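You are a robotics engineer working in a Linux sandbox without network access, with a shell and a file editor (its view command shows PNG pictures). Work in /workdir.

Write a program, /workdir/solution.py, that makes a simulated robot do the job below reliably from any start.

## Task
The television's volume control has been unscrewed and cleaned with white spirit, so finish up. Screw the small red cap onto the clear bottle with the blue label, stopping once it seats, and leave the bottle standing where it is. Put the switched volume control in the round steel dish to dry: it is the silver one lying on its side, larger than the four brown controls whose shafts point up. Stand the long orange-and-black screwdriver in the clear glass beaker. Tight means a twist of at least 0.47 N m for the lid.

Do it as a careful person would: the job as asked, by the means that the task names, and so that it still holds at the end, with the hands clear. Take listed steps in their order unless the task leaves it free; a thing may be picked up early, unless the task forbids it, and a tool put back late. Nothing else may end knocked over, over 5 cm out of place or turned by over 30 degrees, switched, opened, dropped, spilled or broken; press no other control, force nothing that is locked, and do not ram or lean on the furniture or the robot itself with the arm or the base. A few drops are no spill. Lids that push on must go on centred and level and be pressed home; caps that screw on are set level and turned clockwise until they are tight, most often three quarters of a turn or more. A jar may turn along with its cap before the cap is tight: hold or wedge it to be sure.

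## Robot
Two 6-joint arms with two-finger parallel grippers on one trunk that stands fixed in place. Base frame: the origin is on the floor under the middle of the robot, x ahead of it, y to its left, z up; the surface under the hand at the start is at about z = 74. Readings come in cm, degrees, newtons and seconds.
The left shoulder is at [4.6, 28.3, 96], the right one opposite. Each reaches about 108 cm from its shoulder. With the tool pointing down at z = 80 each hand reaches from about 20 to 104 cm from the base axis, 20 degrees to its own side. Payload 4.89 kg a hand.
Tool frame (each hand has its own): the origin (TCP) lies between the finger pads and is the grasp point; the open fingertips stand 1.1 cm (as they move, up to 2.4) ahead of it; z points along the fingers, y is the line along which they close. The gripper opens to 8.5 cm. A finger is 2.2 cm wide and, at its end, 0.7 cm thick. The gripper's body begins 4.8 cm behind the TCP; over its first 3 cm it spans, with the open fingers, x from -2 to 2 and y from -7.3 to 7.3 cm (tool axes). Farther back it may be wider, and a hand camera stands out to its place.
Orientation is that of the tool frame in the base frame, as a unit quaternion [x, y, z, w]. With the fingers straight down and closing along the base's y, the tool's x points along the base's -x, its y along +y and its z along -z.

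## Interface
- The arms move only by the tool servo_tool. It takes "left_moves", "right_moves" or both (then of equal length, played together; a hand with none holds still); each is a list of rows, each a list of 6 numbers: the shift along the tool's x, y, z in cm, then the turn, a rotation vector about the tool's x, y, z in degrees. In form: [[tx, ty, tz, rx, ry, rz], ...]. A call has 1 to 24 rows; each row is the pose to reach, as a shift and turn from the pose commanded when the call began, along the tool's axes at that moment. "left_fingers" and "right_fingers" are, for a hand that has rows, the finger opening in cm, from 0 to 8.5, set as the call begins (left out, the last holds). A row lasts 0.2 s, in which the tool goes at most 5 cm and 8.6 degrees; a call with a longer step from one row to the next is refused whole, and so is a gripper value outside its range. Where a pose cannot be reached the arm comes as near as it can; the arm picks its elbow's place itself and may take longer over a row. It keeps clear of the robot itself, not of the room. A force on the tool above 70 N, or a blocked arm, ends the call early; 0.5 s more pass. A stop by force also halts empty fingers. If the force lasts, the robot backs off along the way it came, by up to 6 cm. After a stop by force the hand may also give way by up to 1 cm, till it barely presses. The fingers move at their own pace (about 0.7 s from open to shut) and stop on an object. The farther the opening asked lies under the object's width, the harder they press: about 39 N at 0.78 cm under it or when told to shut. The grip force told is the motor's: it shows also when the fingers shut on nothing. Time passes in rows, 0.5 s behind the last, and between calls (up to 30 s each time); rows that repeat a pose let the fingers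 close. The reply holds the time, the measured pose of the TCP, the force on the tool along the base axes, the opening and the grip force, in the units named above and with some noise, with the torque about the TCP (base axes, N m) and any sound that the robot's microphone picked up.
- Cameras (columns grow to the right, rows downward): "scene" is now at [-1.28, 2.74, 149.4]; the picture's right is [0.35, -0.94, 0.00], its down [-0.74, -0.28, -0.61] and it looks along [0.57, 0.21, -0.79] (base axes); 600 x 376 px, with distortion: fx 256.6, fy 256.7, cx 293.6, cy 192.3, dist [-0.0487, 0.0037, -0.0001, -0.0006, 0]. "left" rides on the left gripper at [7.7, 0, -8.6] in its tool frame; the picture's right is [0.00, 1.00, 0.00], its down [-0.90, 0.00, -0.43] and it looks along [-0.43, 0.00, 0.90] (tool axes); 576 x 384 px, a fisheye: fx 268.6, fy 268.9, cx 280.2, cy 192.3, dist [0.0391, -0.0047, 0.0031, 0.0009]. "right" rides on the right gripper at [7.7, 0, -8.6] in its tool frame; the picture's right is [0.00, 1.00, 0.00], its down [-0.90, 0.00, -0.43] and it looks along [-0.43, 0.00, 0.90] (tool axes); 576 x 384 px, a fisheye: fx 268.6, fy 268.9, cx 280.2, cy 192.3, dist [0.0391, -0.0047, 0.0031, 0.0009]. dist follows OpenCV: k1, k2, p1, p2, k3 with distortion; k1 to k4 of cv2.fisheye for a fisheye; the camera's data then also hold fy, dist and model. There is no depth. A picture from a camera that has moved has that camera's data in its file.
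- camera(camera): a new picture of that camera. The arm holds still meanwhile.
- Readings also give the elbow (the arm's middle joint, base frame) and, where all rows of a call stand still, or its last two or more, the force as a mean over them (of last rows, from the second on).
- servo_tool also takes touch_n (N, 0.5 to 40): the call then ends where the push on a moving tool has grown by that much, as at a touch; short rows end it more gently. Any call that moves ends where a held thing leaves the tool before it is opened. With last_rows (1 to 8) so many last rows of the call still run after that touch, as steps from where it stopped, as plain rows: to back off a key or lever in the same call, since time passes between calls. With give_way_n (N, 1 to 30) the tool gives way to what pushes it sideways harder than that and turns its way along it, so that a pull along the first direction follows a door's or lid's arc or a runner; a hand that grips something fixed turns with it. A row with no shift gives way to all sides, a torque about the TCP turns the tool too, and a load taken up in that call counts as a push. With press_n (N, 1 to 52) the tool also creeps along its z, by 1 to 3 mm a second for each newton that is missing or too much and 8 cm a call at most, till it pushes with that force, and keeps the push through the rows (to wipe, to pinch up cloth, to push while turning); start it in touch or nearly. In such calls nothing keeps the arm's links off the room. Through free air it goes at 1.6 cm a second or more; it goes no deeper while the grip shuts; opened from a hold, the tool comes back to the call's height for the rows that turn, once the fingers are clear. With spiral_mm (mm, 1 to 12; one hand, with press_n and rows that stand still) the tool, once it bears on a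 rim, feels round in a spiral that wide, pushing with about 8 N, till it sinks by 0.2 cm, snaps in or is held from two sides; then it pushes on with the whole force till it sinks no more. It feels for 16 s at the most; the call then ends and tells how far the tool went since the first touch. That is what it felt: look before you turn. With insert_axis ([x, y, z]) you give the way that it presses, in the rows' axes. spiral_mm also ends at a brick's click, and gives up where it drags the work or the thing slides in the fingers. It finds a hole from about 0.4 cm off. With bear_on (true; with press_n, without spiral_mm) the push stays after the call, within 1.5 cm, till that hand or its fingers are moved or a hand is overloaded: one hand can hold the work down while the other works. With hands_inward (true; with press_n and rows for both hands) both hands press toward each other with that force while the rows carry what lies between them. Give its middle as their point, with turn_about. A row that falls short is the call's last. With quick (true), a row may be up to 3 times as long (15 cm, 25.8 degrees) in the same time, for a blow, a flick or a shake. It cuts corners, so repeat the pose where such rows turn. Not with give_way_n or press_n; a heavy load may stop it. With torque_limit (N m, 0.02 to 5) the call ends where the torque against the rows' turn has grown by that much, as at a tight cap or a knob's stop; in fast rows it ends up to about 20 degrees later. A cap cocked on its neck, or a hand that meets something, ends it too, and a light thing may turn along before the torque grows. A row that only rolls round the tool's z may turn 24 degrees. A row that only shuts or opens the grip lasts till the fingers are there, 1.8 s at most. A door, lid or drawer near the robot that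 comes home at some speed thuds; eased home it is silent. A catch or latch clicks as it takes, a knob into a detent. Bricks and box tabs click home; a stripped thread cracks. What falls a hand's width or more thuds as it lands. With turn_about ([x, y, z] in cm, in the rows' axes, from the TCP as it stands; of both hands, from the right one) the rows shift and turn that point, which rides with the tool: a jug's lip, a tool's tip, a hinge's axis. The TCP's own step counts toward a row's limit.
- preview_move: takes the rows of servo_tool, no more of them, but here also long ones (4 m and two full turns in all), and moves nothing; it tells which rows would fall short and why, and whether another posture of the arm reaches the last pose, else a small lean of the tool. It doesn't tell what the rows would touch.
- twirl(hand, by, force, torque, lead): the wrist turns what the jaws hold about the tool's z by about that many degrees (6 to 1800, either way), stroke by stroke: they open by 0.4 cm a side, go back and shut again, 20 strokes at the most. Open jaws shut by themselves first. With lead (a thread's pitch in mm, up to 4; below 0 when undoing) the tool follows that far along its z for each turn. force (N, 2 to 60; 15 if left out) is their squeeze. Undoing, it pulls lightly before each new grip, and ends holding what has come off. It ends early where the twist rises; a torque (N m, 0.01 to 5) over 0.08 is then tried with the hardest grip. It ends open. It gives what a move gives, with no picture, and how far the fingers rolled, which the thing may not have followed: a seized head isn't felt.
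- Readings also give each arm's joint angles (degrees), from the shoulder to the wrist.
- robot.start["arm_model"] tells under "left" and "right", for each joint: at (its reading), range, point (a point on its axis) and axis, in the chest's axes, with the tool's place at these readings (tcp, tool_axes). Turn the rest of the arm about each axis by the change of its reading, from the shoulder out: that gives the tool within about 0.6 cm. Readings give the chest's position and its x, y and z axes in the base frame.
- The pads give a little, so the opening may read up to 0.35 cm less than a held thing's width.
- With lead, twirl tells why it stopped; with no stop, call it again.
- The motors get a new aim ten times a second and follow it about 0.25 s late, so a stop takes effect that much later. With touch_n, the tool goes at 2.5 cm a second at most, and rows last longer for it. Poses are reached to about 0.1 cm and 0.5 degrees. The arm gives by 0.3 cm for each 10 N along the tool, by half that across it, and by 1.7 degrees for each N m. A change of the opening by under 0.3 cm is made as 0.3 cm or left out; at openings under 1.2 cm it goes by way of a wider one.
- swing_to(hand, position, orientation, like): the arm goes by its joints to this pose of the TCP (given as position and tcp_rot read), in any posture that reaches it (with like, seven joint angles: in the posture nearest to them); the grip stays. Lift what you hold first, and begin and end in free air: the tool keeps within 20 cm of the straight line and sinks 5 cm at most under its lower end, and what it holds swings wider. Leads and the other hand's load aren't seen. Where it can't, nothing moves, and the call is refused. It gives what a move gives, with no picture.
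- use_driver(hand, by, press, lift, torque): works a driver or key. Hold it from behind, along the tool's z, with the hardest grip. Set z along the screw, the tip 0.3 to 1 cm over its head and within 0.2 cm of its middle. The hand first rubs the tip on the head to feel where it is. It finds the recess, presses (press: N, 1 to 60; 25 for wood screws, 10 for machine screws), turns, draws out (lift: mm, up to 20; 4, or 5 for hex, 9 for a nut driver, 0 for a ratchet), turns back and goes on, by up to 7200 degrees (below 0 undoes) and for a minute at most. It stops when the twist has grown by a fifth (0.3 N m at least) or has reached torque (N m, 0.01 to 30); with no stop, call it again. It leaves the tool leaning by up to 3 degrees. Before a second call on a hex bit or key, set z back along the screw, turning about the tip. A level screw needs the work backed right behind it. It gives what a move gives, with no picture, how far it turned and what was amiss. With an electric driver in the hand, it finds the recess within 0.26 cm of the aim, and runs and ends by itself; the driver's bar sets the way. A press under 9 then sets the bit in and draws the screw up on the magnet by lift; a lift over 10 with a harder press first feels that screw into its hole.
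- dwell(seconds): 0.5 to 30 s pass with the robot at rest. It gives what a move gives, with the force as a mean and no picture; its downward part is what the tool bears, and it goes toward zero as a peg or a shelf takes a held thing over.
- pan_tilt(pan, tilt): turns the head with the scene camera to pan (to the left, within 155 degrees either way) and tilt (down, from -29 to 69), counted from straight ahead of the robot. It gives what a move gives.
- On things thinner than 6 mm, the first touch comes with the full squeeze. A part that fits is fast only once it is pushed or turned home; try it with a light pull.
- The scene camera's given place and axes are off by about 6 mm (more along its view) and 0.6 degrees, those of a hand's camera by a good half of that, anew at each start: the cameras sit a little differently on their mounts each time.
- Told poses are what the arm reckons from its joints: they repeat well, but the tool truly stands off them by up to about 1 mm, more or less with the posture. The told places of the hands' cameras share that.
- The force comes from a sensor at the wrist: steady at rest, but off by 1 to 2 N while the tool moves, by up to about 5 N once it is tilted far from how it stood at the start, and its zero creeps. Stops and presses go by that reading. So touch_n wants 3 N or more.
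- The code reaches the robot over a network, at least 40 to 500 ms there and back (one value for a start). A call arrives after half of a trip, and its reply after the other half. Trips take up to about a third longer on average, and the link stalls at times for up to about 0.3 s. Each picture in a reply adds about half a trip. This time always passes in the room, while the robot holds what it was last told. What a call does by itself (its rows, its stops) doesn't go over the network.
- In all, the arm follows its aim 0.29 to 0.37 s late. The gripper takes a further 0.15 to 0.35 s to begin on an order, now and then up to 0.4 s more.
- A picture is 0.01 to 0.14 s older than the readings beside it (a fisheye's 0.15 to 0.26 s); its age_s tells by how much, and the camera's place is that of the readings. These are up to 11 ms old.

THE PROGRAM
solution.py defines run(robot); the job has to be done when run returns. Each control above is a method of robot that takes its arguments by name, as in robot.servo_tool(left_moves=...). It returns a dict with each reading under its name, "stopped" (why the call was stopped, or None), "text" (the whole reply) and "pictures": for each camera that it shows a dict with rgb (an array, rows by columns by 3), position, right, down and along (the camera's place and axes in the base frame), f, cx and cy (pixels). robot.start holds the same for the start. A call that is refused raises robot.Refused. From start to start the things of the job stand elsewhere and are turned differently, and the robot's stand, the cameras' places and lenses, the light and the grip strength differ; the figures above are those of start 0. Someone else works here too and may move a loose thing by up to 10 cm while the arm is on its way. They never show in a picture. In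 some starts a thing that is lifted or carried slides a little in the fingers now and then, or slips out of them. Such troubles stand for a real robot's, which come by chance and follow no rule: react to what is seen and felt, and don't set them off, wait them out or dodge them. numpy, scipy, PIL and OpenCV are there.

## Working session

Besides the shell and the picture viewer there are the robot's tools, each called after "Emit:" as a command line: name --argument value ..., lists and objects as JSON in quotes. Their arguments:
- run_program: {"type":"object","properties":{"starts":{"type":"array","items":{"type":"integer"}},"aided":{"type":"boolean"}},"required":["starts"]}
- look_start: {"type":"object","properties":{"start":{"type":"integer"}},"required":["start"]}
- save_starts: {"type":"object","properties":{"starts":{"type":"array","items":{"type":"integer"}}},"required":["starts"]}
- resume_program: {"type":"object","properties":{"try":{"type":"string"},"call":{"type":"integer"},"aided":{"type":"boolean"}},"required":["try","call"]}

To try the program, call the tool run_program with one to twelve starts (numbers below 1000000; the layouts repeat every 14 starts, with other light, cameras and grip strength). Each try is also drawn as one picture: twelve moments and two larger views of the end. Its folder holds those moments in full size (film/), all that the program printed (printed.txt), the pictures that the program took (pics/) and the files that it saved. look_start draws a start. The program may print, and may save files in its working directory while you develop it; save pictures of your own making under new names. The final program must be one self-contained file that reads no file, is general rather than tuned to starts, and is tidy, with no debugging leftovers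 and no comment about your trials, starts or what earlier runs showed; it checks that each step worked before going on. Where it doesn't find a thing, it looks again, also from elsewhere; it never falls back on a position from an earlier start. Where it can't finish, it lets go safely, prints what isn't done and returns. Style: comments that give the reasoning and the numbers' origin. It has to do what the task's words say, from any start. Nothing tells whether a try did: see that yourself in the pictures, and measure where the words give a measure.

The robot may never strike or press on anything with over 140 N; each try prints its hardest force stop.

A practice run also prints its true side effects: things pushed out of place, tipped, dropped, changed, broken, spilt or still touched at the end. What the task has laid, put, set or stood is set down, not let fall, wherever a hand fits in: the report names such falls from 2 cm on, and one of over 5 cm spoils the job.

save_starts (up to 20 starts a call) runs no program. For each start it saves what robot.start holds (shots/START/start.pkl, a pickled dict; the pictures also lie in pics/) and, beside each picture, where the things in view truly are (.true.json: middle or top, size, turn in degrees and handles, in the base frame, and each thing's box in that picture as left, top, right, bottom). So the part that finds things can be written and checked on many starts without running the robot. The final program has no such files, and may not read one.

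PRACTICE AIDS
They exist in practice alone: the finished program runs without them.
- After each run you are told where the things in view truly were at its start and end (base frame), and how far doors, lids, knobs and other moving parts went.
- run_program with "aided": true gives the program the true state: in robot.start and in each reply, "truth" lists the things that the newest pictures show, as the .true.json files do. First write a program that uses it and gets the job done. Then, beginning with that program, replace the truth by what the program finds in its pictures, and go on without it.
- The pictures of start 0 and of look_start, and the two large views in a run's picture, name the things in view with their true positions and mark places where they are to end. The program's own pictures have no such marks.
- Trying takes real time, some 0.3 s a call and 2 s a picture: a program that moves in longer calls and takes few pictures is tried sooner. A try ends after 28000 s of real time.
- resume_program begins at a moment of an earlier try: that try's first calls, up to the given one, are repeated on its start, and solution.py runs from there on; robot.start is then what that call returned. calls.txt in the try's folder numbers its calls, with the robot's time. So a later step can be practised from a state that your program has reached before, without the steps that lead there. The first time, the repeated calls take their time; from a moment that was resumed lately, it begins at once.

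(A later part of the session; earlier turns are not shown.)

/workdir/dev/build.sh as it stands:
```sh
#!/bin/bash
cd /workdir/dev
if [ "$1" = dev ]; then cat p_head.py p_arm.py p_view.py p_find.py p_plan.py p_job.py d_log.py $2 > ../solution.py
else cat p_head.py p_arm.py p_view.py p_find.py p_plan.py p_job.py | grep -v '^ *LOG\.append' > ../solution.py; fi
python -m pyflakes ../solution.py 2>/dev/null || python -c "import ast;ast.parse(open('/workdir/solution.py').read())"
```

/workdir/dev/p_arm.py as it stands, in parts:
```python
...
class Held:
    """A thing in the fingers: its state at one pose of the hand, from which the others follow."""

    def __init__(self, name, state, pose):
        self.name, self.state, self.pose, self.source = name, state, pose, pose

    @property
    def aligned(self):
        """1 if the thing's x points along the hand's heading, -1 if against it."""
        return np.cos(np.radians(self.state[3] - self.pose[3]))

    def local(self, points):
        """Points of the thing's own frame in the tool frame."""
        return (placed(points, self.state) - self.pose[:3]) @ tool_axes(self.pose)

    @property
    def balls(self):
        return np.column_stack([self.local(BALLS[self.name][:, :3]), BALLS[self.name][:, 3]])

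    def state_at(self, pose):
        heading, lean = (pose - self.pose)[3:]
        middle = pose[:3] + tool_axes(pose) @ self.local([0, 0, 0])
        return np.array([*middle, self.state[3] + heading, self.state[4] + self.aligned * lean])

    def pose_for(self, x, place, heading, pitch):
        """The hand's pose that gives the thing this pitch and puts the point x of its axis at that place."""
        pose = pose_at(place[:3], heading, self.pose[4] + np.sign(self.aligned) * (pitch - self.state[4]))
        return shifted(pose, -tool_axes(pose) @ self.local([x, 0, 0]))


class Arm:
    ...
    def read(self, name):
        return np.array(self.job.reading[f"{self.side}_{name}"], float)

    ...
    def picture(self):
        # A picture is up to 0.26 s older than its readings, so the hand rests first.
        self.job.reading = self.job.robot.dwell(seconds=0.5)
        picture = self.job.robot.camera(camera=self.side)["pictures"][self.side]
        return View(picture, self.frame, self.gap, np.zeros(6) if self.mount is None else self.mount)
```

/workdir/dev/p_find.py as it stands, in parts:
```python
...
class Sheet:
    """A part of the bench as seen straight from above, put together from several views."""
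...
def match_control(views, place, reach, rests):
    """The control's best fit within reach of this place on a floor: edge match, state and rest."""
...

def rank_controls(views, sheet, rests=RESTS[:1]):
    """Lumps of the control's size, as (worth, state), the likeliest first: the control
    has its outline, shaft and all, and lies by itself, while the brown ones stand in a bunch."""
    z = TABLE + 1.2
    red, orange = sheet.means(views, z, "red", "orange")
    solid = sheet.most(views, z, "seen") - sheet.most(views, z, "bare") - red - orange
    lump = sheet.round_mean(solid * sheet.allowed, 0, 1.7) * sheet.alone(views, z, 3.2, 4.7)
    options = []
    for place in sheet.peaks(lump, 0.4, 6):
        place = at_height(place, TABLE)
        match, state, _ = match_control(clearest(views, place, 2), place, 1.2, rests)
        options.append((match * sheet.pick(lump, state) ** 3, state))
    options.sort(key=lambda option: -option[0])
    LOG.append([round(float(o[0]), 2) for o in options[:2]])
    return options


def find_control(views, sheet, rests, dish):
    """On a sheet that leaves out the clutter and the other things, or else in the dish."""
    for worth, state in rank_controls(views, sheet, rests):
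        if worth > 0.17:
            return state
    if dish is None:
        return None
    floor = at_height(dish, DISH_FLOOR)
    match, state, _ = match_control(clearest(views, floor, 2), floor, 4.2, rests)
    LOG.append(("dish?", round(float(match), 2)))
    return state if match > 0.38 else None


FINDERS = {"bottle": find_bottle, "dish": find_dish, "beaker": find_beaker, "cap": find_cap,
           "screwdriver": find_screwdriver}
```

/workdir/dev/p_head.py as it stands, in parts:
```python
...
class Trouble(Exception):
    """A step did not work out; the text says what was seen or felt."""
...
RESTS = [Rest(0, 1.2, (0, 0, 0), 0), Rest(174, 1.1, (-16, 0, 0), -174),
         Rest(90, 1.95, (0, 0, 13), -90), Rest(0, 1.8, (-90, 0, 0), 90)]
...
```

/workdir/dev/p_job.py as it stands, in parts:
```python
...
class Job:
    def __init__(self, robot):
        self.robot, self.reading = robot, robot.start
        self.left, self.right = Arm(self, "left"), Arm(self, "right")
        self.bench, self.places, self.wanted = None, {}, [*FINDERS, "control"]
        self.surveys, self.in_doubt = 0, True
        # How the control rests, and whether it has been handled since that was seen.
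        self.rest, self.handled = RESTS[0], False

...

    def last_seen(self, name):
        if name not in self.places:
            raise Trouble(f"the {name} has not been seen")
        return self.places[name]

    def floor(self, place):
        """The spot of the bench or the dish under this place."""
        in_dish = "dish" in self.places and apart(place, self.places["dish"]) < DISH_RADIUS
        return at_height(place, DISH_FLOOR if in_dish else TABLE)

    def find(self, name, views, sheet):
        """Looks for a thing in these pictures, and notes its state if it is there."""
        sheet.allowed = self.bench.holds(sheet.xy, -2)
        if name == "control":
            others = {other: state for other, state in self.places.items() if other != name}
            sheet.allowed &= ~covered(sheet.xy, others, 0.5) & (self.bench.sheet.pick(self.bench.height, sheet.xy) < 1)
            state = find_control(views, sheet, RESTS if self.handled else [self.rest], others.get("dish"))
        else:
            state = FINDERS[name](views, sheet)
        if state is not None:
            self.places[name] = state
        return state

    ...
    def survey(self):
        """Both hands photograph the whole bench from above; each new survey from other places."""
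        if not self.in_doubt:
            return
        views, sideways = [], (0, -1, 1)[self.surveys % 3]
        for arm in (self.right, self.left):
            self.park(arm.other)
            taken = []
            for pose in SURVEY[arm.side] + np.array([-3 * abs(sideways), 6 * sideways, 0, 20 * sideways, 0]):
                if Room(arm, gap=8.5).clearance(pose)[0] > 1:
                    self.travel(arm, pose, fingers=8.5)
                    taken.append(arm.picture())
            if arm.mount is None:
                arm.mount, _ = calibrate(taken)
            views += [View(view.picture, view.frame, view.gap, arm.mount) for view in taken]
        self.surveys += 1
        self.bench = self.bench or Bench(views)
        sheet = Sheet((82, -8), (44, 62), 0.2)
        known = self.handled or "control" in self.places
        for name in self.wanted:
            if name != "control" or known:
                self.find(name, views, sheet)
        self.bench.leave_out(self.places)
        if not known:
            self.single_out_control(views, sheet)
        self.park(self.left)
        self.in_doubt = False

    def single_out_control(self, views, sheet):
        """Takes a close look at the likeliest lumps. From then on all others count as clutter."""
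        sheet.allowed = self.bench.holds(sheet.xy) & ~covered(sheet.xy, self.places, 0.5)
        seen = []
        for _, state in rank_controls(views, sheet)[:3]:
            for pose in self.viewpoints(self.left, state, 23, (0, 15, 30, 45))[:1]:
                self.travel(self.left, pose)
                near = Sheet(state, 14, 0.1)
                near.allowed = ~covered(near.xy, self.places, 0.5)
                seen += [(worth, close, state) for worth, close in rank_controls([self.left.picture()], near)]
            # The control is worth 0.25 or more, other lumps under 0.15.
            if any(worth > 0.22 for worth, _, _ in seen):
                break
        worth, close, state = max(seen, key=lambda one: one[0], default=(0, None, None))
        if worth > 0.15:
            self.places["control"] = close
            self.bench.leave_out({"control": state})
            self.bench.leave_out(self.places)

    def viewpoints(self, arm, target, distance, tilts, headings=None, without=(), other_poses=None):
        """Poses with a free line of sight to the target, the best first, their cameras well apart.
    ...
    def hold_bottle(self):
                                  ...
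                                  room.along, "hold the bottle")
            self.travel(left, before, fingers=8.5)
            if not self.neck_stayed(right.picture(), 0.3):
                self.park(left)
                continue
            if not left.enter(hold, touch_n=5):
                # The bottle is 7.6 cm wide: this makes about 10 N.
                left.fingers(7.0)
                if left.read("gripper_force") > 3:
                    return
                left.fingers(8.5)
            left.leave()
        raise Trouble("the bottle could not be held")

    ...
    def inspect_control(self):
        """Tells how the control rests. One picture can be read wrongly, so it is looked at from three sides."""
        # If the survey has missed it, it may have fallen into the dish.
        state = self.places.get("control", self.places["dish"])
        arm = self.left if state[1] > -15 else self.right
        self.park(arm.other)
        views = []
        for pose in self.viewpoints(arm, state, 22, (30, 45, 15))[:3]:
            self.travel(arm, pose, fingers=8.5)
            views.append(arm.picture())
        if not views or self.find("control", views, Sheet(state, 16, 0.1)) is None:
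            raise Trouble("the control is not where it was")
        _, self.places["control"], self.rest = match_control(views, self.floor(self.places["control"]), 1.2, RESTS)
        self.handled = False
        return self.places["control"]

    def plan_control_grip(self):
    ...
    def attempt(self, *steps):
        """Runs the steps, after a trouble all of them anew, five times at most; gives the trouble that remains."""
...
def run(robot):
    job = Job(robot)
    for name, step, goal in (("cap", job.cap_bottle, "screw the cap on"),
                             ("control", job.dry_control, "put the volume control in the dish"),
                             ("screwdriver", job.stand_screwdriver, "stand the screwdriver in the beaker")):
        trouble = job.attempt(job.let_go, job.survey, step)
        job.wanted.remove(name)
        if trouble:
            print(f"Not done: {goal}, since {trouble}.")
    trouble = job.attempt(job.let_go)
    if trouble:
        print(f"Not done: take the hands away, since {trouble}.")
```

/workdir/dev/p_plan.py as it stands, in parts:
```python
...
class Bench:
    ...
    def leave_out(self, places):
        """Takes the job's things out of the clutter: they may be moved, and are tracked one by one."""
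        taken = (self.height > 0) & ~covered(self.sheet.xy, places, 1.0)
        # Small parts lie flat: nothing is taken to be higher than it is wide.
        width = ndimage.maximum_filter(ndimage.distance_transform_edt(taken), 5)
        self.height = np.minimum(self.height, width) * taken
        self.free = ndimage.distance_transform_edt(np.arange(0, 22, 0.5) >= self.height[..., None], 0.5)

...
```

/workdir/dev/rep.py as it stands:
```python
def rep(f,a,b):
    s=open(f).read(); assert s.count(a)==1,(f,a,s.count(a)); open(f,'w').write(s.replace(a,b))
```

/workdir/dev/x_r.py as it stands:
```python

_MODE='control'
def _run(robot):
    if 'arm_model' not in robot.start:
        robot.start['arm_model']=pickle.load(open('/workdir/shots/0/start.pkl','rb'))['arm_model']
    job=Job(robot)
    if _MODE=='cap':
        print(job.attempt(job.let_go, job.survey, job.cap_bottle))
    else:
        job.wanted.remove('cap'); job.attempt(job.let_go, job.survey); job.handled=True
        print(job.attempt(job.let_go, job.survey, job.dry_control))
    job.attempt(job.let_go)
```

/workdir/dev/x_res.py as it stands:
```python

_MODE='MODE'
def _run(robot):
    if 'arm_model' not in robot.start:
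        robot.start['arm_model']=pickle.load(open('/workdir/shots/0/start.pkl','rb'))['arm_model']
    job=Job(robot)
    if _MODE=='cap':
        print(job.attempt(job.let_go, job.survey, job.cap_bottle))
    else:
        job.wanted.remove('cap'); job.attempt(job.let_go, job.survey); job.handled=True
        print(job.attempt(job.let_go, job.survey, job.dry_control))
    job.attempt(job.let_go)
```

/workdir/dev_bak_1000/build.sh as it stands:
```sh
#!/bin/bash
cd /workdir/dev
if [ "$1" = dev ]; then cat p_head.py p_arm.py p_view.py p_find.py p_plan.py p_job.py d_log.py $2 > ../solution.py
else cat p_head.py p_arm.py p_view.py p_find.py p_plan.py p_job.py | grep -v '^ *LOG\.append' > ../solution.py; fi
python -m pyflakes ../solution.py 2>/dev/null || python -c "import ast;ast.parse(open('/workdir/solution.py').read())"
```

```bash
cd /workdir; grep -A100 "> dry_control" runs/024_start48/log.txt | cut -c1-150
```

```text
 323.1 > dry_control
 323.1 > pick_up control
 323.1 > inspect_control
 326.6   pic11 left [56.7 30.3 91.8  2.  19.7]
 331.3   pic12 left [ 57.4  31.2  91.8 -73.   20.1]
 337.9   pic13 left [57.4 29.6 91.8 76.8 19.8]
 337.9   find control NONE
 337.9       [0.22 0.19 0.24 0.24] [0.12 0.13 0.1  0.1 ] [0.06, 0.0] [0.17 0.14 0.14 0.17] ('dish?', 0.17)
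 337.9 TROUBLE the control is not where it was
 337.9 > let_go
 347.8 > survey
 351.1   pic14 right [ 51.  -34.  103.9 -20.1 -22.2]
 354.4   pic15 right [ 65.  -50.  108.  -20.1  -0. ]
 358.4   pic16 right [ 65.  -18.  107.9 -20.1   0. ]
 362.1   pic17 right [ 87.  -27.9 108.  -14.9   9.9]
 368.9   pic18 left [ 53.   10.1 104.  -19.7 -22.1]
 372.1   pic19 left [ 60.1  23.  108.  -20.   -0. ]
 376.0   pic20 left [ 76.9  -2.1 108.  -30.1  -0.1]
 380.3   pic21 left [ 91.1  13.9 106.  -30.   14.9]
 380.3   find bottle [80.6 -7.6 98.3  0.  90. ] err [-0.1 -0.4 12.2]
 380.3       [0.29, 0.12]
 380.3   find dish [57.6 30.4 78.2  0.  90. ] err [0.2 0.  2.1]
 380.3       [0.73, 0.36]
 380.3   find beaker [53.8 -5.6 83.3  0.  90. ] err [0.2 0.  4.6]
 380.3       [0.69, 0.26]
 380.3   find screwdriver [ 60.5 -34.4  75.5 479.   -4.3] err [-0.13 -0.1   0.  ] -1 truepitch 0.0
 380.3       [0.38, 0.15, 0.37, 0.76]
 380.3   find control NONE
 380.3       [0.18 0.1  0.06 0.15] [0.18 0.15 0.16 0.22] [0.19 0.13 0.17 0.25] [0.21 0.18 0.24 0.22] [0.21 0.25 0.25 0.2 ] [0.23 0.15 0.16 0.19] [0.05
 407.0 > dry_control
 407.0 > pick_up control
 407.0 > inspect_control
 411.4   pic22 left [56.7 30.5 91.8  1.8 20.2]
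 416.0   pic23 left [ 57.3  31.2  91.8 -72.8  20.1]
 422.7   pic24 left [57.4 29.5 91.8 77.  20.1]
 422.7   find control NONE
 422.7       [0.23 0.19 0.22 0.19] [0.15 0.15 0.11 0.13] [0.07, 0.0] [0.18 0.14 0.13 0.17] ('dish?', 0.18)
 422.7 TROUBLE the control is not where it was
 422.7 > let_go
 434.0 > survey
 437.3   pic25 right [ 51.  -22.  104.   19.9 -22. ]
 440.7   pic26 right [ 65.  -38.  108.   20.3  -0. ]
 444.8   pic27 right [ 65.1  -6.1 108.1  19.8   0. ]
 448.4   pic28 right [ 87.  -15.9 108.   24.9  10.1]
 455.2   pic29 left [ 53.   22.1 103.9  20.  -21.8]
 458.4   pic30 left [ 60.   35.  108.   20.   -0.2]
 462.2   pic31 left [ 77.   10.  108.2  10.3   0.1]
 465.6   pic32 left [ 91.2  25.9 106.    9.6  15. ]
 465.6   find bottle [81.2 -7.  98.3  0.  90. ] err [ 0.5  0.2 12.2]
 465.6       [0.27, 0.1]
 465.6   find dish [57.6 30.4 78.2  0.  90. ] err [0.2 0.  2.1]
 465.6       [0.75, 0.3]
 465.6   find beaker [53.8 -5.6 83.3  0.  90. ] err [0.2 0.  4.6]
 465.6       [0.73, 0.34]
 465.6   find screwdriver [ 60.5 -34.4  75.5 479.3  -4.3] err [-0.11 -0.14  0.  ] -1 truepitch 0.0
 465.6       [0.4, 0.1, 0.37, 0.69]
 465.6   find control NONE
 465.6       [0.09 0.21 0.04 0.22] [0.2  0.18 0.17 0.21] [0.19 0.18 0.08 0.2 ] [0.3  0.27 0.18 0.21] [0.17 0.18 0.02 0.05] [0.12 0.15 0.2  0.15] [0.06
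 490.1 > dry_control
 490.1 > pick_up control
 490.1 > inspect_control
 493.6   pic33 left [56.7 30.4 91.8  1.9 20.1]
 498.2   pic34 left [ 57.4  31.2  91.7 -72.9  20. ]
 504.9   pic35 left [57.4 29.6 91.8 77.1 19.8]
 504.9   find control NONE
 504.9       [0.22 0.19 0.22 0.21] [0.15 0.15 0.12 0.12] [0.06, 0.0] [0.15 0.13 0.17 0.12] ('dish?', 0.17)
 504.9 TROUBLE the control is not where it was
 504.9 > let_go
 514.9 > survey
 517.8   pic36 right [ 54.  -28.  104.   -0.2 -22. ]
 521.1   pic37 right [ 68.  -44.  108.   -0.1  -0.1]
 525.1   pic38 right [ 68.  -12.  108.1  -0.1  -0.2]
 528.7   pic39 right [ 90.  -21.9 108.1   5.2  10.2]
 535.5   pic40 left [ 55.9  16.  104.    0.  -22.1]
 538.7   pic41 left [ 63.1  29.  108.1  -0.    0.2]
 542.5   pic42 left [ 79.9   4.  107.9 -10.1  -0.2]
 546.0   pic43 left [ 94.   20.  106.1 -10.2  14.9]
 546.0   find bottle [80.6 -7.6 98.3  0.  90. ] err [-0.1 -0.4 12.2]
 546.0       [0.3, 0.11]
 546.0   find dish [57.6 30.4 78.2  0.  90. ] err [0.2 0.  2.1]
 546.0       [0.76, 0.34]
 546.0   find beaker [53.8 -5.6 83.3  0.  90. ] err [0.2 0.  4.6]
 546.0       [0.65, 0.5]
 546.0   find screwdriver [ 60.5 -34.5  75.5 479.1  -4.3] err [-0.12 -0.17  0.  ] -1 truepitch 0.0
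 546.0       [0.41, 0.08, 0.43, 0.78]
 546.0   find control NONE
 546.0       [0.19 0.16 0.17 0.25] [0.16 0.18 0.15 0.21] [0.15 0.2  0.23 0.25] [0.2  0.21 0.13 0.21] [0.2  0.2  0.15 0.2 ] [0.16 0.21 0.18 0.18] [0.05
 570.9 > dry_control
 570.9 > pick_up control
 570.9 > inspect_control
 574.4   pic44 left [56.7 30.4 91.8  2.1 19.6]
 579.0   pic45 left [ 57.4  31.2  91.8 -73.2  20.2]
 585.7   pic46 left [57.4 29.6 91.8 77.3 20.3]
 585.7   find control NONE
 585.7       [0.22 0.21 0.19 0.24] [0.14 0.15 0.13 0.1 ] [0.05, 0.0] [0.13 0.1  0.18 0.13] ('dish?', 0.18)
 585.7 TROUBLE the control is not where it was
 585.7 > let_go
 596.5 > survey
 599.8   pic47 right [ 50.9 -34.1 104.  -20.2 -21.9]
 603.1   pic48 right [ 65.  -50.  108.  -20.1  -0.2]
 607.1   pic49 right [ 65.  -18.  108.1 -20.    0.1]
 610.8   pic50 right [ 87.  -28.  108.  -14.9  10.1]
 617.6   pic51 left [ 53.   10.1 103.9 -19.9 -22. ]
 620.8   pic52 left [ 60.   23.  108.  -19.9   0.1]
 624.6   pic53 left [ 77.   -2.  108.  -30.   -0.4]
 628.0   pic54 left [ 90.9  14.1 106.  -30.1  15.2]
 628.0   find bottle [80.6 -7.6 98.3  0.  90. ] err [-0.1 -0.4 12.2]
 628.0       [0.29, 0.12]
 628.0   find dish [57.6 30.4 78.2  0.  90. ] err [0.2 0.  2.1]
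 628.0       [0.71, 0.35]
 628.0   find beaker [53.8 -5.6 83.3  0.  90. ] err [0.2 0.  4.6]
 628.0       [0.69, 0.29]
 628.0   find screwdriver [ 60.5 -34.4  75.5 479.   -4.3] err [-0.13 -0.1   0.  ] -1 truepitch 0.0
 628.0       [0.37, 0.15, 0.37, 0.76]
 628.0   find control NONE
 628.0       [0.19 0.18 0.17 0.2 ] [0.18 0.17 0.18 0.28] [0.22 0.17 0.24 0.24] [0.22 0.19 0.19 0.26] [0.2  0.19 0.18 0.24] [0.23 0.26 0.24 0.19] [0.05
 656.8 > dry_control
 656.8 > pick_up control
 656.8 > inspect_control
 660.3   pic55 left [56.8 30.4 91.9  2.2 20. ]
 665.0   pic56 left [ 57.4  31.2  91.8 -72.9  20. ]
 671.6   pic57 left [57.4 29.6 91.8 76.8 19.7]
 671.6   find control NONE
 671.6       [0.22 0.15 0.18 0.23] [0.11 0.16 0.11 0.12] [0.04, 0.0] [0.14 0.14 0.18 0.12] ('dish?', 0.18)
 671.6 TROUBLE the control is not where it was
 671.6 > let_go
 683.7 end cpu 155 pics 58
```

```bash
cd /workdir/dev; python - <<'E'
from rep import rep
F='p_job.py'
rep(F,'''        known = self.handled or "control" in self.places
        for name in self.wanted:
            if name != "control" or known:
                self.find(name, views, sheet)
        self.bench.leave_out(self.places)
        if not known:
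            self.single_out_control(views, sheet)
''','''        for name in FINDERS:
            if name not in self.done:
                self.find(name, views, sheet)
        self.bench.leave_out(self.places)
        if "control" not in self.done and (self.surveys == 1 or self.find("control", views, sheet) is None):
            self.single_out_control(views, sheet)
''')
rep(F,'''self.bench, self.places, self.wanted = None, {}, [*FINDERS, "control"]''','''self.bench, self.places, self.done = None, {}, set()''')
rep(F,'job.wanted.remove(name)','job.done.add(name)')
rep(F,'''    def last_seen(self''','''    @property
    def rests(self):
        return RESTS if self.handled else [self.rest]

    def last_seen(self''')
rep(F,'RESTS if self.handled else [self.rest], others','self.rests, others')
rep(F,'rank_controls(views, sheet)[:3]','rank_controls(views, sheet, self.rests)[:3]')
rep(F,'''                seen += [(worth, close, state) for worth, close in rank_controls([self.left.picture()], near)]''','''                ranked = rank_controls([self.left.picture()], near, self.rests)
                seen += [(worth, close, state) for worth, close in ranked]''')
rep(F,'if worth > 0.15:','if worth > CONTROL_WORTH:')
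rep(F,'''            # The control is worth 0.25 or more, other lumps under 0.15.
            if any(worth > 0.22 for''','''            if any(worth > 1.5 * CONTROL_WORTH for''')
rep(F,'left.read("gripper_force") > 3','left.read("gripper_force") > 2')
rep('p_find.py','if worth > 0.17:','if worth > CONTROL_WORTH:')
rep('p_find.py','def rank_controls(views, sheet, rests=RESTS[:1]):','''# The control is worth 0.25 or more, other lumps up to 0.15.
CONTROL_WORTH = 0.17


def rank_controls(views, sheet, rests):''')
rep('x_res.py',"job.wanted.remove('cap'); job.attempt(job.let_go, job.survey); job.handled=True","job.done.add('cap'); job.handled=True")
E
sed "s/'MODE'/'control'/" x_res.py > x_r.py; ./build.sh dev x_r.py
```

```text
(no output)
```

Emit:
resume_program --try "014_start48" --call 146 --aided true

```text
start 48: the program ran to its end; ended at 830 s after 237 calls; force stops 0; side effects: none; picture: runs/025_start48/film.png
truly, at the start (base frame, cm): white spirit bottle middle [80.7, -7.1, 86.1], turned -72.0 degrees; switched volume control middle [92.2, 1.1, 75.2], turned 3.0 degrees; steel parts dish middle [57.4, 30.4, 76.1], turned 74.0 degrees; cross screwdriver middle [57.8, -29.4, 75.5], turned 120.0 degrees; lab beaker middle [53.6, -5.6, 78.7], turned 129.0 degrees
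truly, at the end (base frame, cm): white spirit bottle middle [80.7, -7.2, 86.1], turned -72.0 degrees; switched volume control middle [57.6, 30.3, 76.6], turned 165.0 degrees; steel parts dish middle [57.4, 30.4, 76.1], turned 74.0 degrees; cross screwdriver middle [57.8, -29.4, 75.5], turned 120.0 degrees; lab beaker middle [53.6, -5.6, 78.7], turned 129.0 degrees; volume shaft middle [54.6, 30.5, 76.6], turned to 0.0 degrees (shut 0.0, open 300.0)
truly, parts that move: volume shaft turns from 0 (shut) to 300 (open) degrees: 0 at the start, 0 to 0 on the way, 0 at the end; meter range dial turns from 0 (shut) to 180 (open) degrees: 0 at the start, 0 to 0 on the way, 0 at the end; temperature dial turns from 0 (shut) to 270 (open) degrees: 0 at the start, 0 to 0 on the way, 0 at the end; black tuning shaft turns from 0 (shut) to 270 (open) degrees: -0 at the start, -0 to -0 on the way, -0 at the end; nylon tuning sleeve turns from 0 (shut) to 300 (open) degrees: -0 at the start, -0 to -0 on the way, -0 at the end; 1M control shaft turns from 0 (shut) to 280 (open) degrees: 0 at the start, 0 to 0 on the way, 0 at the end; 50K control shaft turns from 0 (shut) to 280 (open) degrees: 0 at the start, 0 to 0 on the way, 0 at the end; channel shaft turns from 0 (shut) to 330 (open) degrees: 0 at the start, 0 to 0 on the way, 0 at the end
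Trouble: the control is not where it was.
Trouble: the control slipped out of the fingers.
None
 829.5 end cpu 180 pics 51
```

```bash
cd /workdir; grep -A70 "> dry_control" runs/025_start48/log.txt | cut -c1-150
```

```text
 318.9 > dry_control
 318.9 > pick_up control
 318.9 > inspect_control
 323.3   pic9 left [56.7 30.5 91.8  2.2 19.8]
 328.0   pic10 left [ 57.4  31.2  91.8 -72.6  20.1]
 334.6   pic11 left [57.5 29.6 91.8 76.8 19.6]
 334.6   find control NONE
 334.6       [0.1  0.15 0.12 0.12] [0.22 0.19 0.2  0.24] [0.02, 0.0] [0.19 0.12 0.11 0.15] ('dish?', 0.19)
 334.6 TROUBLE the control is not where it was
 334.6 > let_go
 345.9 > survey
 349.2   pic12 right [ 51.  -34.  104.  -19.7 -21.8]
 352.6   pic13 right [ 65.  -50.1 108.  -20.1  -0.2]
 356.7   pic14 right [ 65.  -17.9 108.  -20.   -0.1]
 360.3   pic15 right [ 87.  -28.  108.  -14.9  10.2]
 367.1   pic16 left [ 52.9  10.  104.  -20.2 -22.1]
 370.3   pic17 left [ 60.   23.  108.  -20.1   0.1]
 374.1   pic18 left [ 77.1  -1.9 108.  -29.5  -0.1]
 377.6   pic19 left [ 91.1  14.  106.1 -30.3  14.9]
 377.6   find bottle [80.6 -7.6 98.3  0.  90. ] err [-0.1 -0.4 12.2]
 377.6       [0.29, 0.12]
 377.6   find dish [57.6 30.2 78.2  0.  90. ] err [ 0.2 -0.2  2.1]
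 377.6       [0.71, 0.35]
 377.6   find beaker [53.8 -5.6 83.3  0.  90. ] err [0.2 0.  4.6]
 377.6       [0.69, 0.28]
 377.6   find screwdriver [ 60.5 -34.4  75.5 119.   -4.3] err [-0.13 -0.12  0.  ] -1 truepitch 0.0
 377.6       [0.18, 0.15, 0.77, 0.36]
 377.6   find control NONE
 377.6       [0.26 0.59 0.22 0.26] [0.12 0.15 0.14 0.14] [0.2  0.17 0.16 0.27] [0.2  0.15 0.19 0.24] [0.19 0.17 0.18 0.26] [0.2  0.17 0.2  0.24] [0.16
 377.6 > single_out_control
 413.2   pic20 left [ 86.6   7.2  88.3  81.3 -10.1]
 413.2   control [ 86.    1.1  75.1 346.6 174. ] err [ 0.05 -0.14  0.  ] 179 bench 49.0 48.5
 413.2       [0.26 0.59 0.46 0.25] [0.33 0.36 0.09 0.38] [0.3  0.28 0.27 0.19] [0.26 0.33 0.33 0.36] [0.14 0.08 0.23 0.25] [0.12 0.05 0.17 0.04] [0.55
 421.9 > dry_control
 421.9 > pick_up control
 421.9 > inspect_control
 426.9   pic21 left [ 84.3   5.1  88.1 -68.5  34.8]
 430.9   pic22 left [  86.4    1.7   88.7 -118.5   20.1]
 439.4   pic23 left [88.6  1.4 88.4  6.4  4.9]
 439.4   find control [ 85.9   1.2  75.1 346.3 174. ] err [-0.04 -0.03  0.  ] 178
 439.4       [0.31 0.43 0.23 0.3 ] [0.21 0.26 0.12 0.26] [0.26 0.19 0.07 0.23] [0.24 0.21 0.12 0.21] [0.36, 0.02]
 439.4   rest 1 [ 85.9   1.2  75.1 348.3 174. ] err [-0.04  0.03  0.  ] -180 tilt 164
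 439.4       [0.24 0.45 0.26 0.26]
 458.9   pic24 left [  85.1    1.6   86.8 -101.3   19.8]
 458.9   find control [ 85.9   1.4  75.1 345.5 174. ] err [0.04 0.17 0.  ] 177
 458.9       ('grip the control', -0.1) [0.43, 0.05]
 468.1    left [  85.14    1.86   76.43 -104.71   19.8 ] F [-0.6 -1.   1.4] gap 5.92 31.2  []
 470.5 > set_right
 485.2    left [ 65.48   8.24  76.42 -17.41  19.93] F [ 0.3 -0.4  2.2] gap 5.92 31.7 stopped in row 8 (left hand): the force on the tool changed by as
 487.1    left [ 65.48   8.24  76.42 -17.55  19.83] F [ 0.2 -0.4  1.7] gap 7.68 0.0  []
 489.3       ('set the control down', 1.7)
 489.3 > pick_up control
 489.3 > inspect_control
 491.8 TRUTH moved control [85.9, 1.2, 75.1] [66.1, 9.0, 75.1]
 491.8   pic25 left [ 65.3   9.2  88.8 -18.1  19.8]
 496.5   pic26 left [ 66.    9.9  88.8 -92.   20.3]
 503.2   pic27 left [65.6  8.3 88.8 57.1 20.3]
 503.2   find control [ 66.2   9.1  75.1  72.8 174. ] err [0.14 0.08 0.  ] 179
 503.2       [0.37 0.55 0.35 0.34] [0.18 0.15 0.06 0.16] [0.1  0.11 0.06 0.16] [0.48, 0.0]
 503.2   rest 1 [ 66.2   9.   75.1  73.2 174. ] err [ 0.14 -0.02  0.  ] 179 tilt 164
 503.2       [0.3  0.47 0.26 0.38]
 515.5   pic28 left [66.3  9.  87.  73.3 -0.1]
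 515.5   find beaker NONE
 515.5       ('grip the control', 2.35) [0.23, 0.14]
 515.5   find control [ 66.3   8.8  75.1  73.4 174. ] err [ 0.16 -0.18  0.  ] 179
 515.5       [0.74, 0.04]
 525.5    left [66.26  8.8  76.59 73.33 -0.09] F [ 0.3 -1.   1.4] gap 3.81 31.6  []
 527.6 > set_right
 541.5    left [ 65.99   9.    76.55 -17.61  -0.19] F [ 0.6 -1.   2.1] gap 3.76 31.3 stopped in row 8 (left hand): the force on the tool changed by as
 543.5    left [ 65.99   9.01  76.55 -17.61  -0.19] F [ 0.4 -1.1  1.1] gap 5.53 0.1  []
 548.9    left [ 65.51   9.13  76.6  -17.66  44.88] F [ 0.2 -0.1  2.3] gap 3.81 31.3  []
 556.7    left [ 67.29   8.54  76.77 -17.32 -42.41] F [-1.  -0.5  2. ] gap 3.81 31.8 stopped in row 7 (left hand): the force on the tool changed by as
 558.7    left [ 67.29   8.54  76.77 -17.32 -42.41] F [-0.6 -0.4  0.8] gap 5.53 0.1  []
 565.5    left [ 64.62   9.38  76.72 -17.63  45.26] F [ 0.2 -0.2  5.8] gap 3.81 31.3  []
 572.9    left [ 66.55   8.8   77.25 -17.58 -41.6 ] F [-0.7 -0.7  2. ] gap 3.76 30.0 stopped in row 5 (left hand): the force on the tool changed by as
 574.9    left [ 66.55   8.8   77.26 -17.55 -41.47] F [-0.4 -1.1  0.9] gap 5.47 0.1  []
 577.1       ('set the control down', 1.7)
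 577.1 > pick_up control
 577.1 > inspect_control
 581.2   pic29 left [ 65.2   9.2  88.8 -17.3  19.5]
 585.9   pic30 left [ 66.1   9.8  88.8 -92.6  19.8]
 592.5   pic31 left [65.5  8.3 88.8 57.2 19.9]
 592.5   find control [ 65.8   8.9  75.2 347.9   0. ] err [-0.07 -0.03  0.  ] -0
 592.5       [0.13 0.15 0.06 0.13] [0.42 0.27 0.25 0.28] [0.1  0.13 0.08 0.16] [0.24, 0.0]
 592.5   rest 0 [ 65.9   8.8  75.2 348.    0. ] err [-0.04 -0.13  0.  ] 0 tilt 0
 592.5       [0.42 0.19 0.27 0.3 ]
 605.7   pic32 left [ 65.9   8.8  87.1 -11.8  -0.1]
 605.7   find beaker [53.5 -5.5 83.3  0.  90. ] err [-0.1  0.1  4.6]
 605.7       ('grip the control', 2.48) [0.86, 0.2]
 605.7   find control [ 65.8   8.8  75.2 349.6   0. ] err [-0.08 -0.07  0.  ] 2
 605.7       [0.58, 0.0]
 615.3    left [ 65.77   8.72  76.57 -10.44  -0.1 ] F [ 0.3 -1.2  0.8] gap 3.6 32.0  []
 617.1    left [ 65.84   8.93  85.85 -10.44   0.12] F [ 0.3 -1.5  0.1] gap 0.0 22.0 stopped in row 7 (left hand): the held thing left the tool; the co
 617.1 TROUBLE the control slipped out of the fingers
 617.1 > let_go
 620.4 > survey
 623.7   pic33 right [ 51.  -22.  104.   20.1 -22.4]
 627.1   pic34 right [ 65.  -38.1 108.   20.    0.3]
 631.1   pic35 right [ 65.1  -6.  108.1  20.    0.2]
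 634.7   pic36 right [ 87.  -16.  107.9  24.9   9.7]
 642.5   pic37 left [ 53.1  22.  104.   20.3 -21.8]
 645.7   pic38 left [ 60.   35.  108.   19.9  -0.1]
 649.5   pic39 left [ 76.9  10.  108.   10.2   0.1]
 652.9   pic40 left [ 91.1  25.9 106.    9.9  14.7]
--
 678.6 > dry_control
 678.6 > pick_up control
 678.6 > inspect_control
 682.5   pic41 left [ 63.6  14.1  88.7 -13.6  20. ]
 687.2   pic42 left [ 64.4  14.7  88.7 -89.   20. ]
 693.8   pic43 left [64.1 13.1 88.7 61.3 20.1]
 693.8   find control [ 64.5  13.8  75.1 225.7 174. ] err [-0.07 -0.01  0.  ] 178
 693.8       [0.13 0.44 0.17 0.34] [0.13 0.14 0.15 0.14] [0.18 0.2  0.02 0.18] [0.4, 0.06]
 693.8   rest 1 [ 64.5  13.8  75.1 225.8 174. ] err [-0.1   0.02  0.  ] 178 tilt 164
 693.8       [0.24 0.44 0.16 0.3 ]
 707.1   pic44 left [64.5 13.9 87.  45.8  0.1]
 707.1   find beaker NONE
 707.1       ('grip the control', 2.41) [0.15, 0.12]
 707.1   find control [ 64.6  13.7  75.1 227.4 174. ] err [-0.05 -0.07  0.  ] 179
 707.1       [0.62, 0.06]
 717.0    left [64.67 13.73 76.51 47.28  0.1 ] F [ 0.5 -1.6  0.8] gap 3.81 31.6  []
 719.4 > set_right
 732.4    left [ 66.1    8.93  76.48 -17.25   0.21] F [ 0.7 -1.4  1.7] gap 3.76 30.6 stopped in row 8 (left hand): the force on the tool changed by as
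 734.4    left [ 66.09   8.93  76.48 -17.25   0.21] F [ 0.4 -1.2  1.2] gap 5.53 0.1  []
 740.1    left [ 66.61   8.83  76.71 -17.59 -44.99] F [-0.7 -0.5  3.8] gap 3.81 31.3  []
 748.1    left [ 64.64   9.37  76.71 -17.52  42.12] F [ 0.  -0.9  2.9] gap 3.76 31.3 stopped in row 8 (left hand): the force on the tool changed by as
 750.1    left [ 64.64   9.38  76.72 -17.48  42.11] F [-0.1 -0.7  2.3] gap 5.47 0.0  []
 757.0    left [ 67.44   8.52  76.68 -17.68 -45.28] F [-0.7 -1.1  3.6] gap 3.81 31.7  []
 764.4    left [ 65.53   9.18  77.24 -17.37  41.61] F [ 0.4 -1.1  3.1] gap 3.72 29.0 stopped in row 5 (left hand): the force on the tool changed by as
 766.4    left [ 65.53   9.18  77.24 -17.37  41.61] F [ 0.  -1.   2.7] gap 5.44 0.0  []
 768.5       ('set the control down', 1.7)
 768.5 > pick_up control
 768.5 > inspect_control
 771.8 TRUTH moved control [64.6, 13.8, 75.1] [66.2, 9.1, 75.2]
 771.8   pic45 left [ 65.2   9.2  88.8 -18.   20.3]
 776.5   pic46 left [ 66.1   9.8  88.8 -92.2  20. ]
 783.2   pic47 left [65.6  8.4 88.8 57.6 20.2]
 783.2   find control [ 66.2   9.   75.2 166.9   0. ] err [ 0.02 -0.05  0.  ] 1
 783.2       [0.14 0.14 0.14 0.15] [0.3  0.17 0.13 0.25] [0.11 0.13 0.09 0.16] [0.23, 0.0]
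 783.2   rest 0 [ 66.2   9.1  75.2 167.1   0. ] err [0.02 0.04 0.  ] 1 tilt 0
 783.2       [0.31 0.19 0.14 0.23]
 797.5   pic48 left [ 66.2   9.1  87.1 -13.    0.3]
 797.5   find beaker [53.5 -5.5 83.3  0.  90. ] err [-0.1  0.1  4.6]
 797.5       ('grip the control', 2.47) [0.82, 0.21]
 797.5   find control [ 66.1   9.2  75.2 165.4   0. ] err [-0.06  0.07  0.  ] -1
 797.5       [0.45, 0.01]
 807.3    left [ 66.09   9.19  76.54 -14.59  -0.04] F [ 0.5 -1.2  1.4] gap 3.6 31.6  []
 809.4 > put_in_dish
 813.8   pic49 left [ 57.4  30.4  88.3 -14.6  -0.1]
 813.8   find dish [57.4 30.3 78.2  0.  90. ] err [ 0.  -0.1  2.1]
 813.8       ('reach into the dish', 1.88) [0.54, 0.23]
 820.7    left [ 57.39  30.35  77.93 -14.59   0.34] F [ 0.4 -1.6  1.4] gap 3.6 32.1 stopped in row 7 (left hand): the force on the tool changed by as 
 822.7    left [ 57.4   30.35  77.94 -14.59  -0.21] F [ 0.7 -1.4  1.4] gap 5.29 0.0  []
 824.8       ('reach into the dish', 1.88)
 825.9   pic50 left [ 57.3  30.4  88.3 -14.6   0. ]
 825.9   find dish [57.5 30.3 78.2  0.  90. ] err [ 0.1 -0.1  2.1]
 825.9       [0.67, 0.2]
 825.9       [0.52 0.3  0.28 0.25]
 825.9 > let_go
 829.5 end cpu 180 pics 51
```

```bash
cd /workdir/dev; python - <<'E'
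from rep import rep
F='p_job.py'
rep(F,'self.viewpoints(arm, state, 22, (30, 45, 15))','self.viewpoints(arm, state, 22, (22, 35, 50))')
rep(F,'''        if not views or self.find("control", views, Sheet(state, 16, 0.1)) is None:
            raise Trouble("the control is not where it was")
        _, self.places["control"], self.rest = match_control(views, self.floor(self.places["control"]), 1.2, RESTS)
        self.handled = False
        return self.places["control"]
''','''        if not views:
            raise Trouble("the control is out of sight")
        self.find("control", views, Sheet(state, 16, 0.1))
        match, state, rest = match_control(views, self.floor(self.last_seen("control")), 1.2, RESTS)
        if match < 0.26:
            raise Trouble("the control is not where it was")
        self.places["control"], self.rest, self.handled = state, rest, False
        return state
''')
rep(F,'''        self.surveys += 1
''','''        self.surveys += 1
        self.handled |= self.rest is not RESTS[0]
''')
E
./build.sh dev
```

```text
(no output)
```

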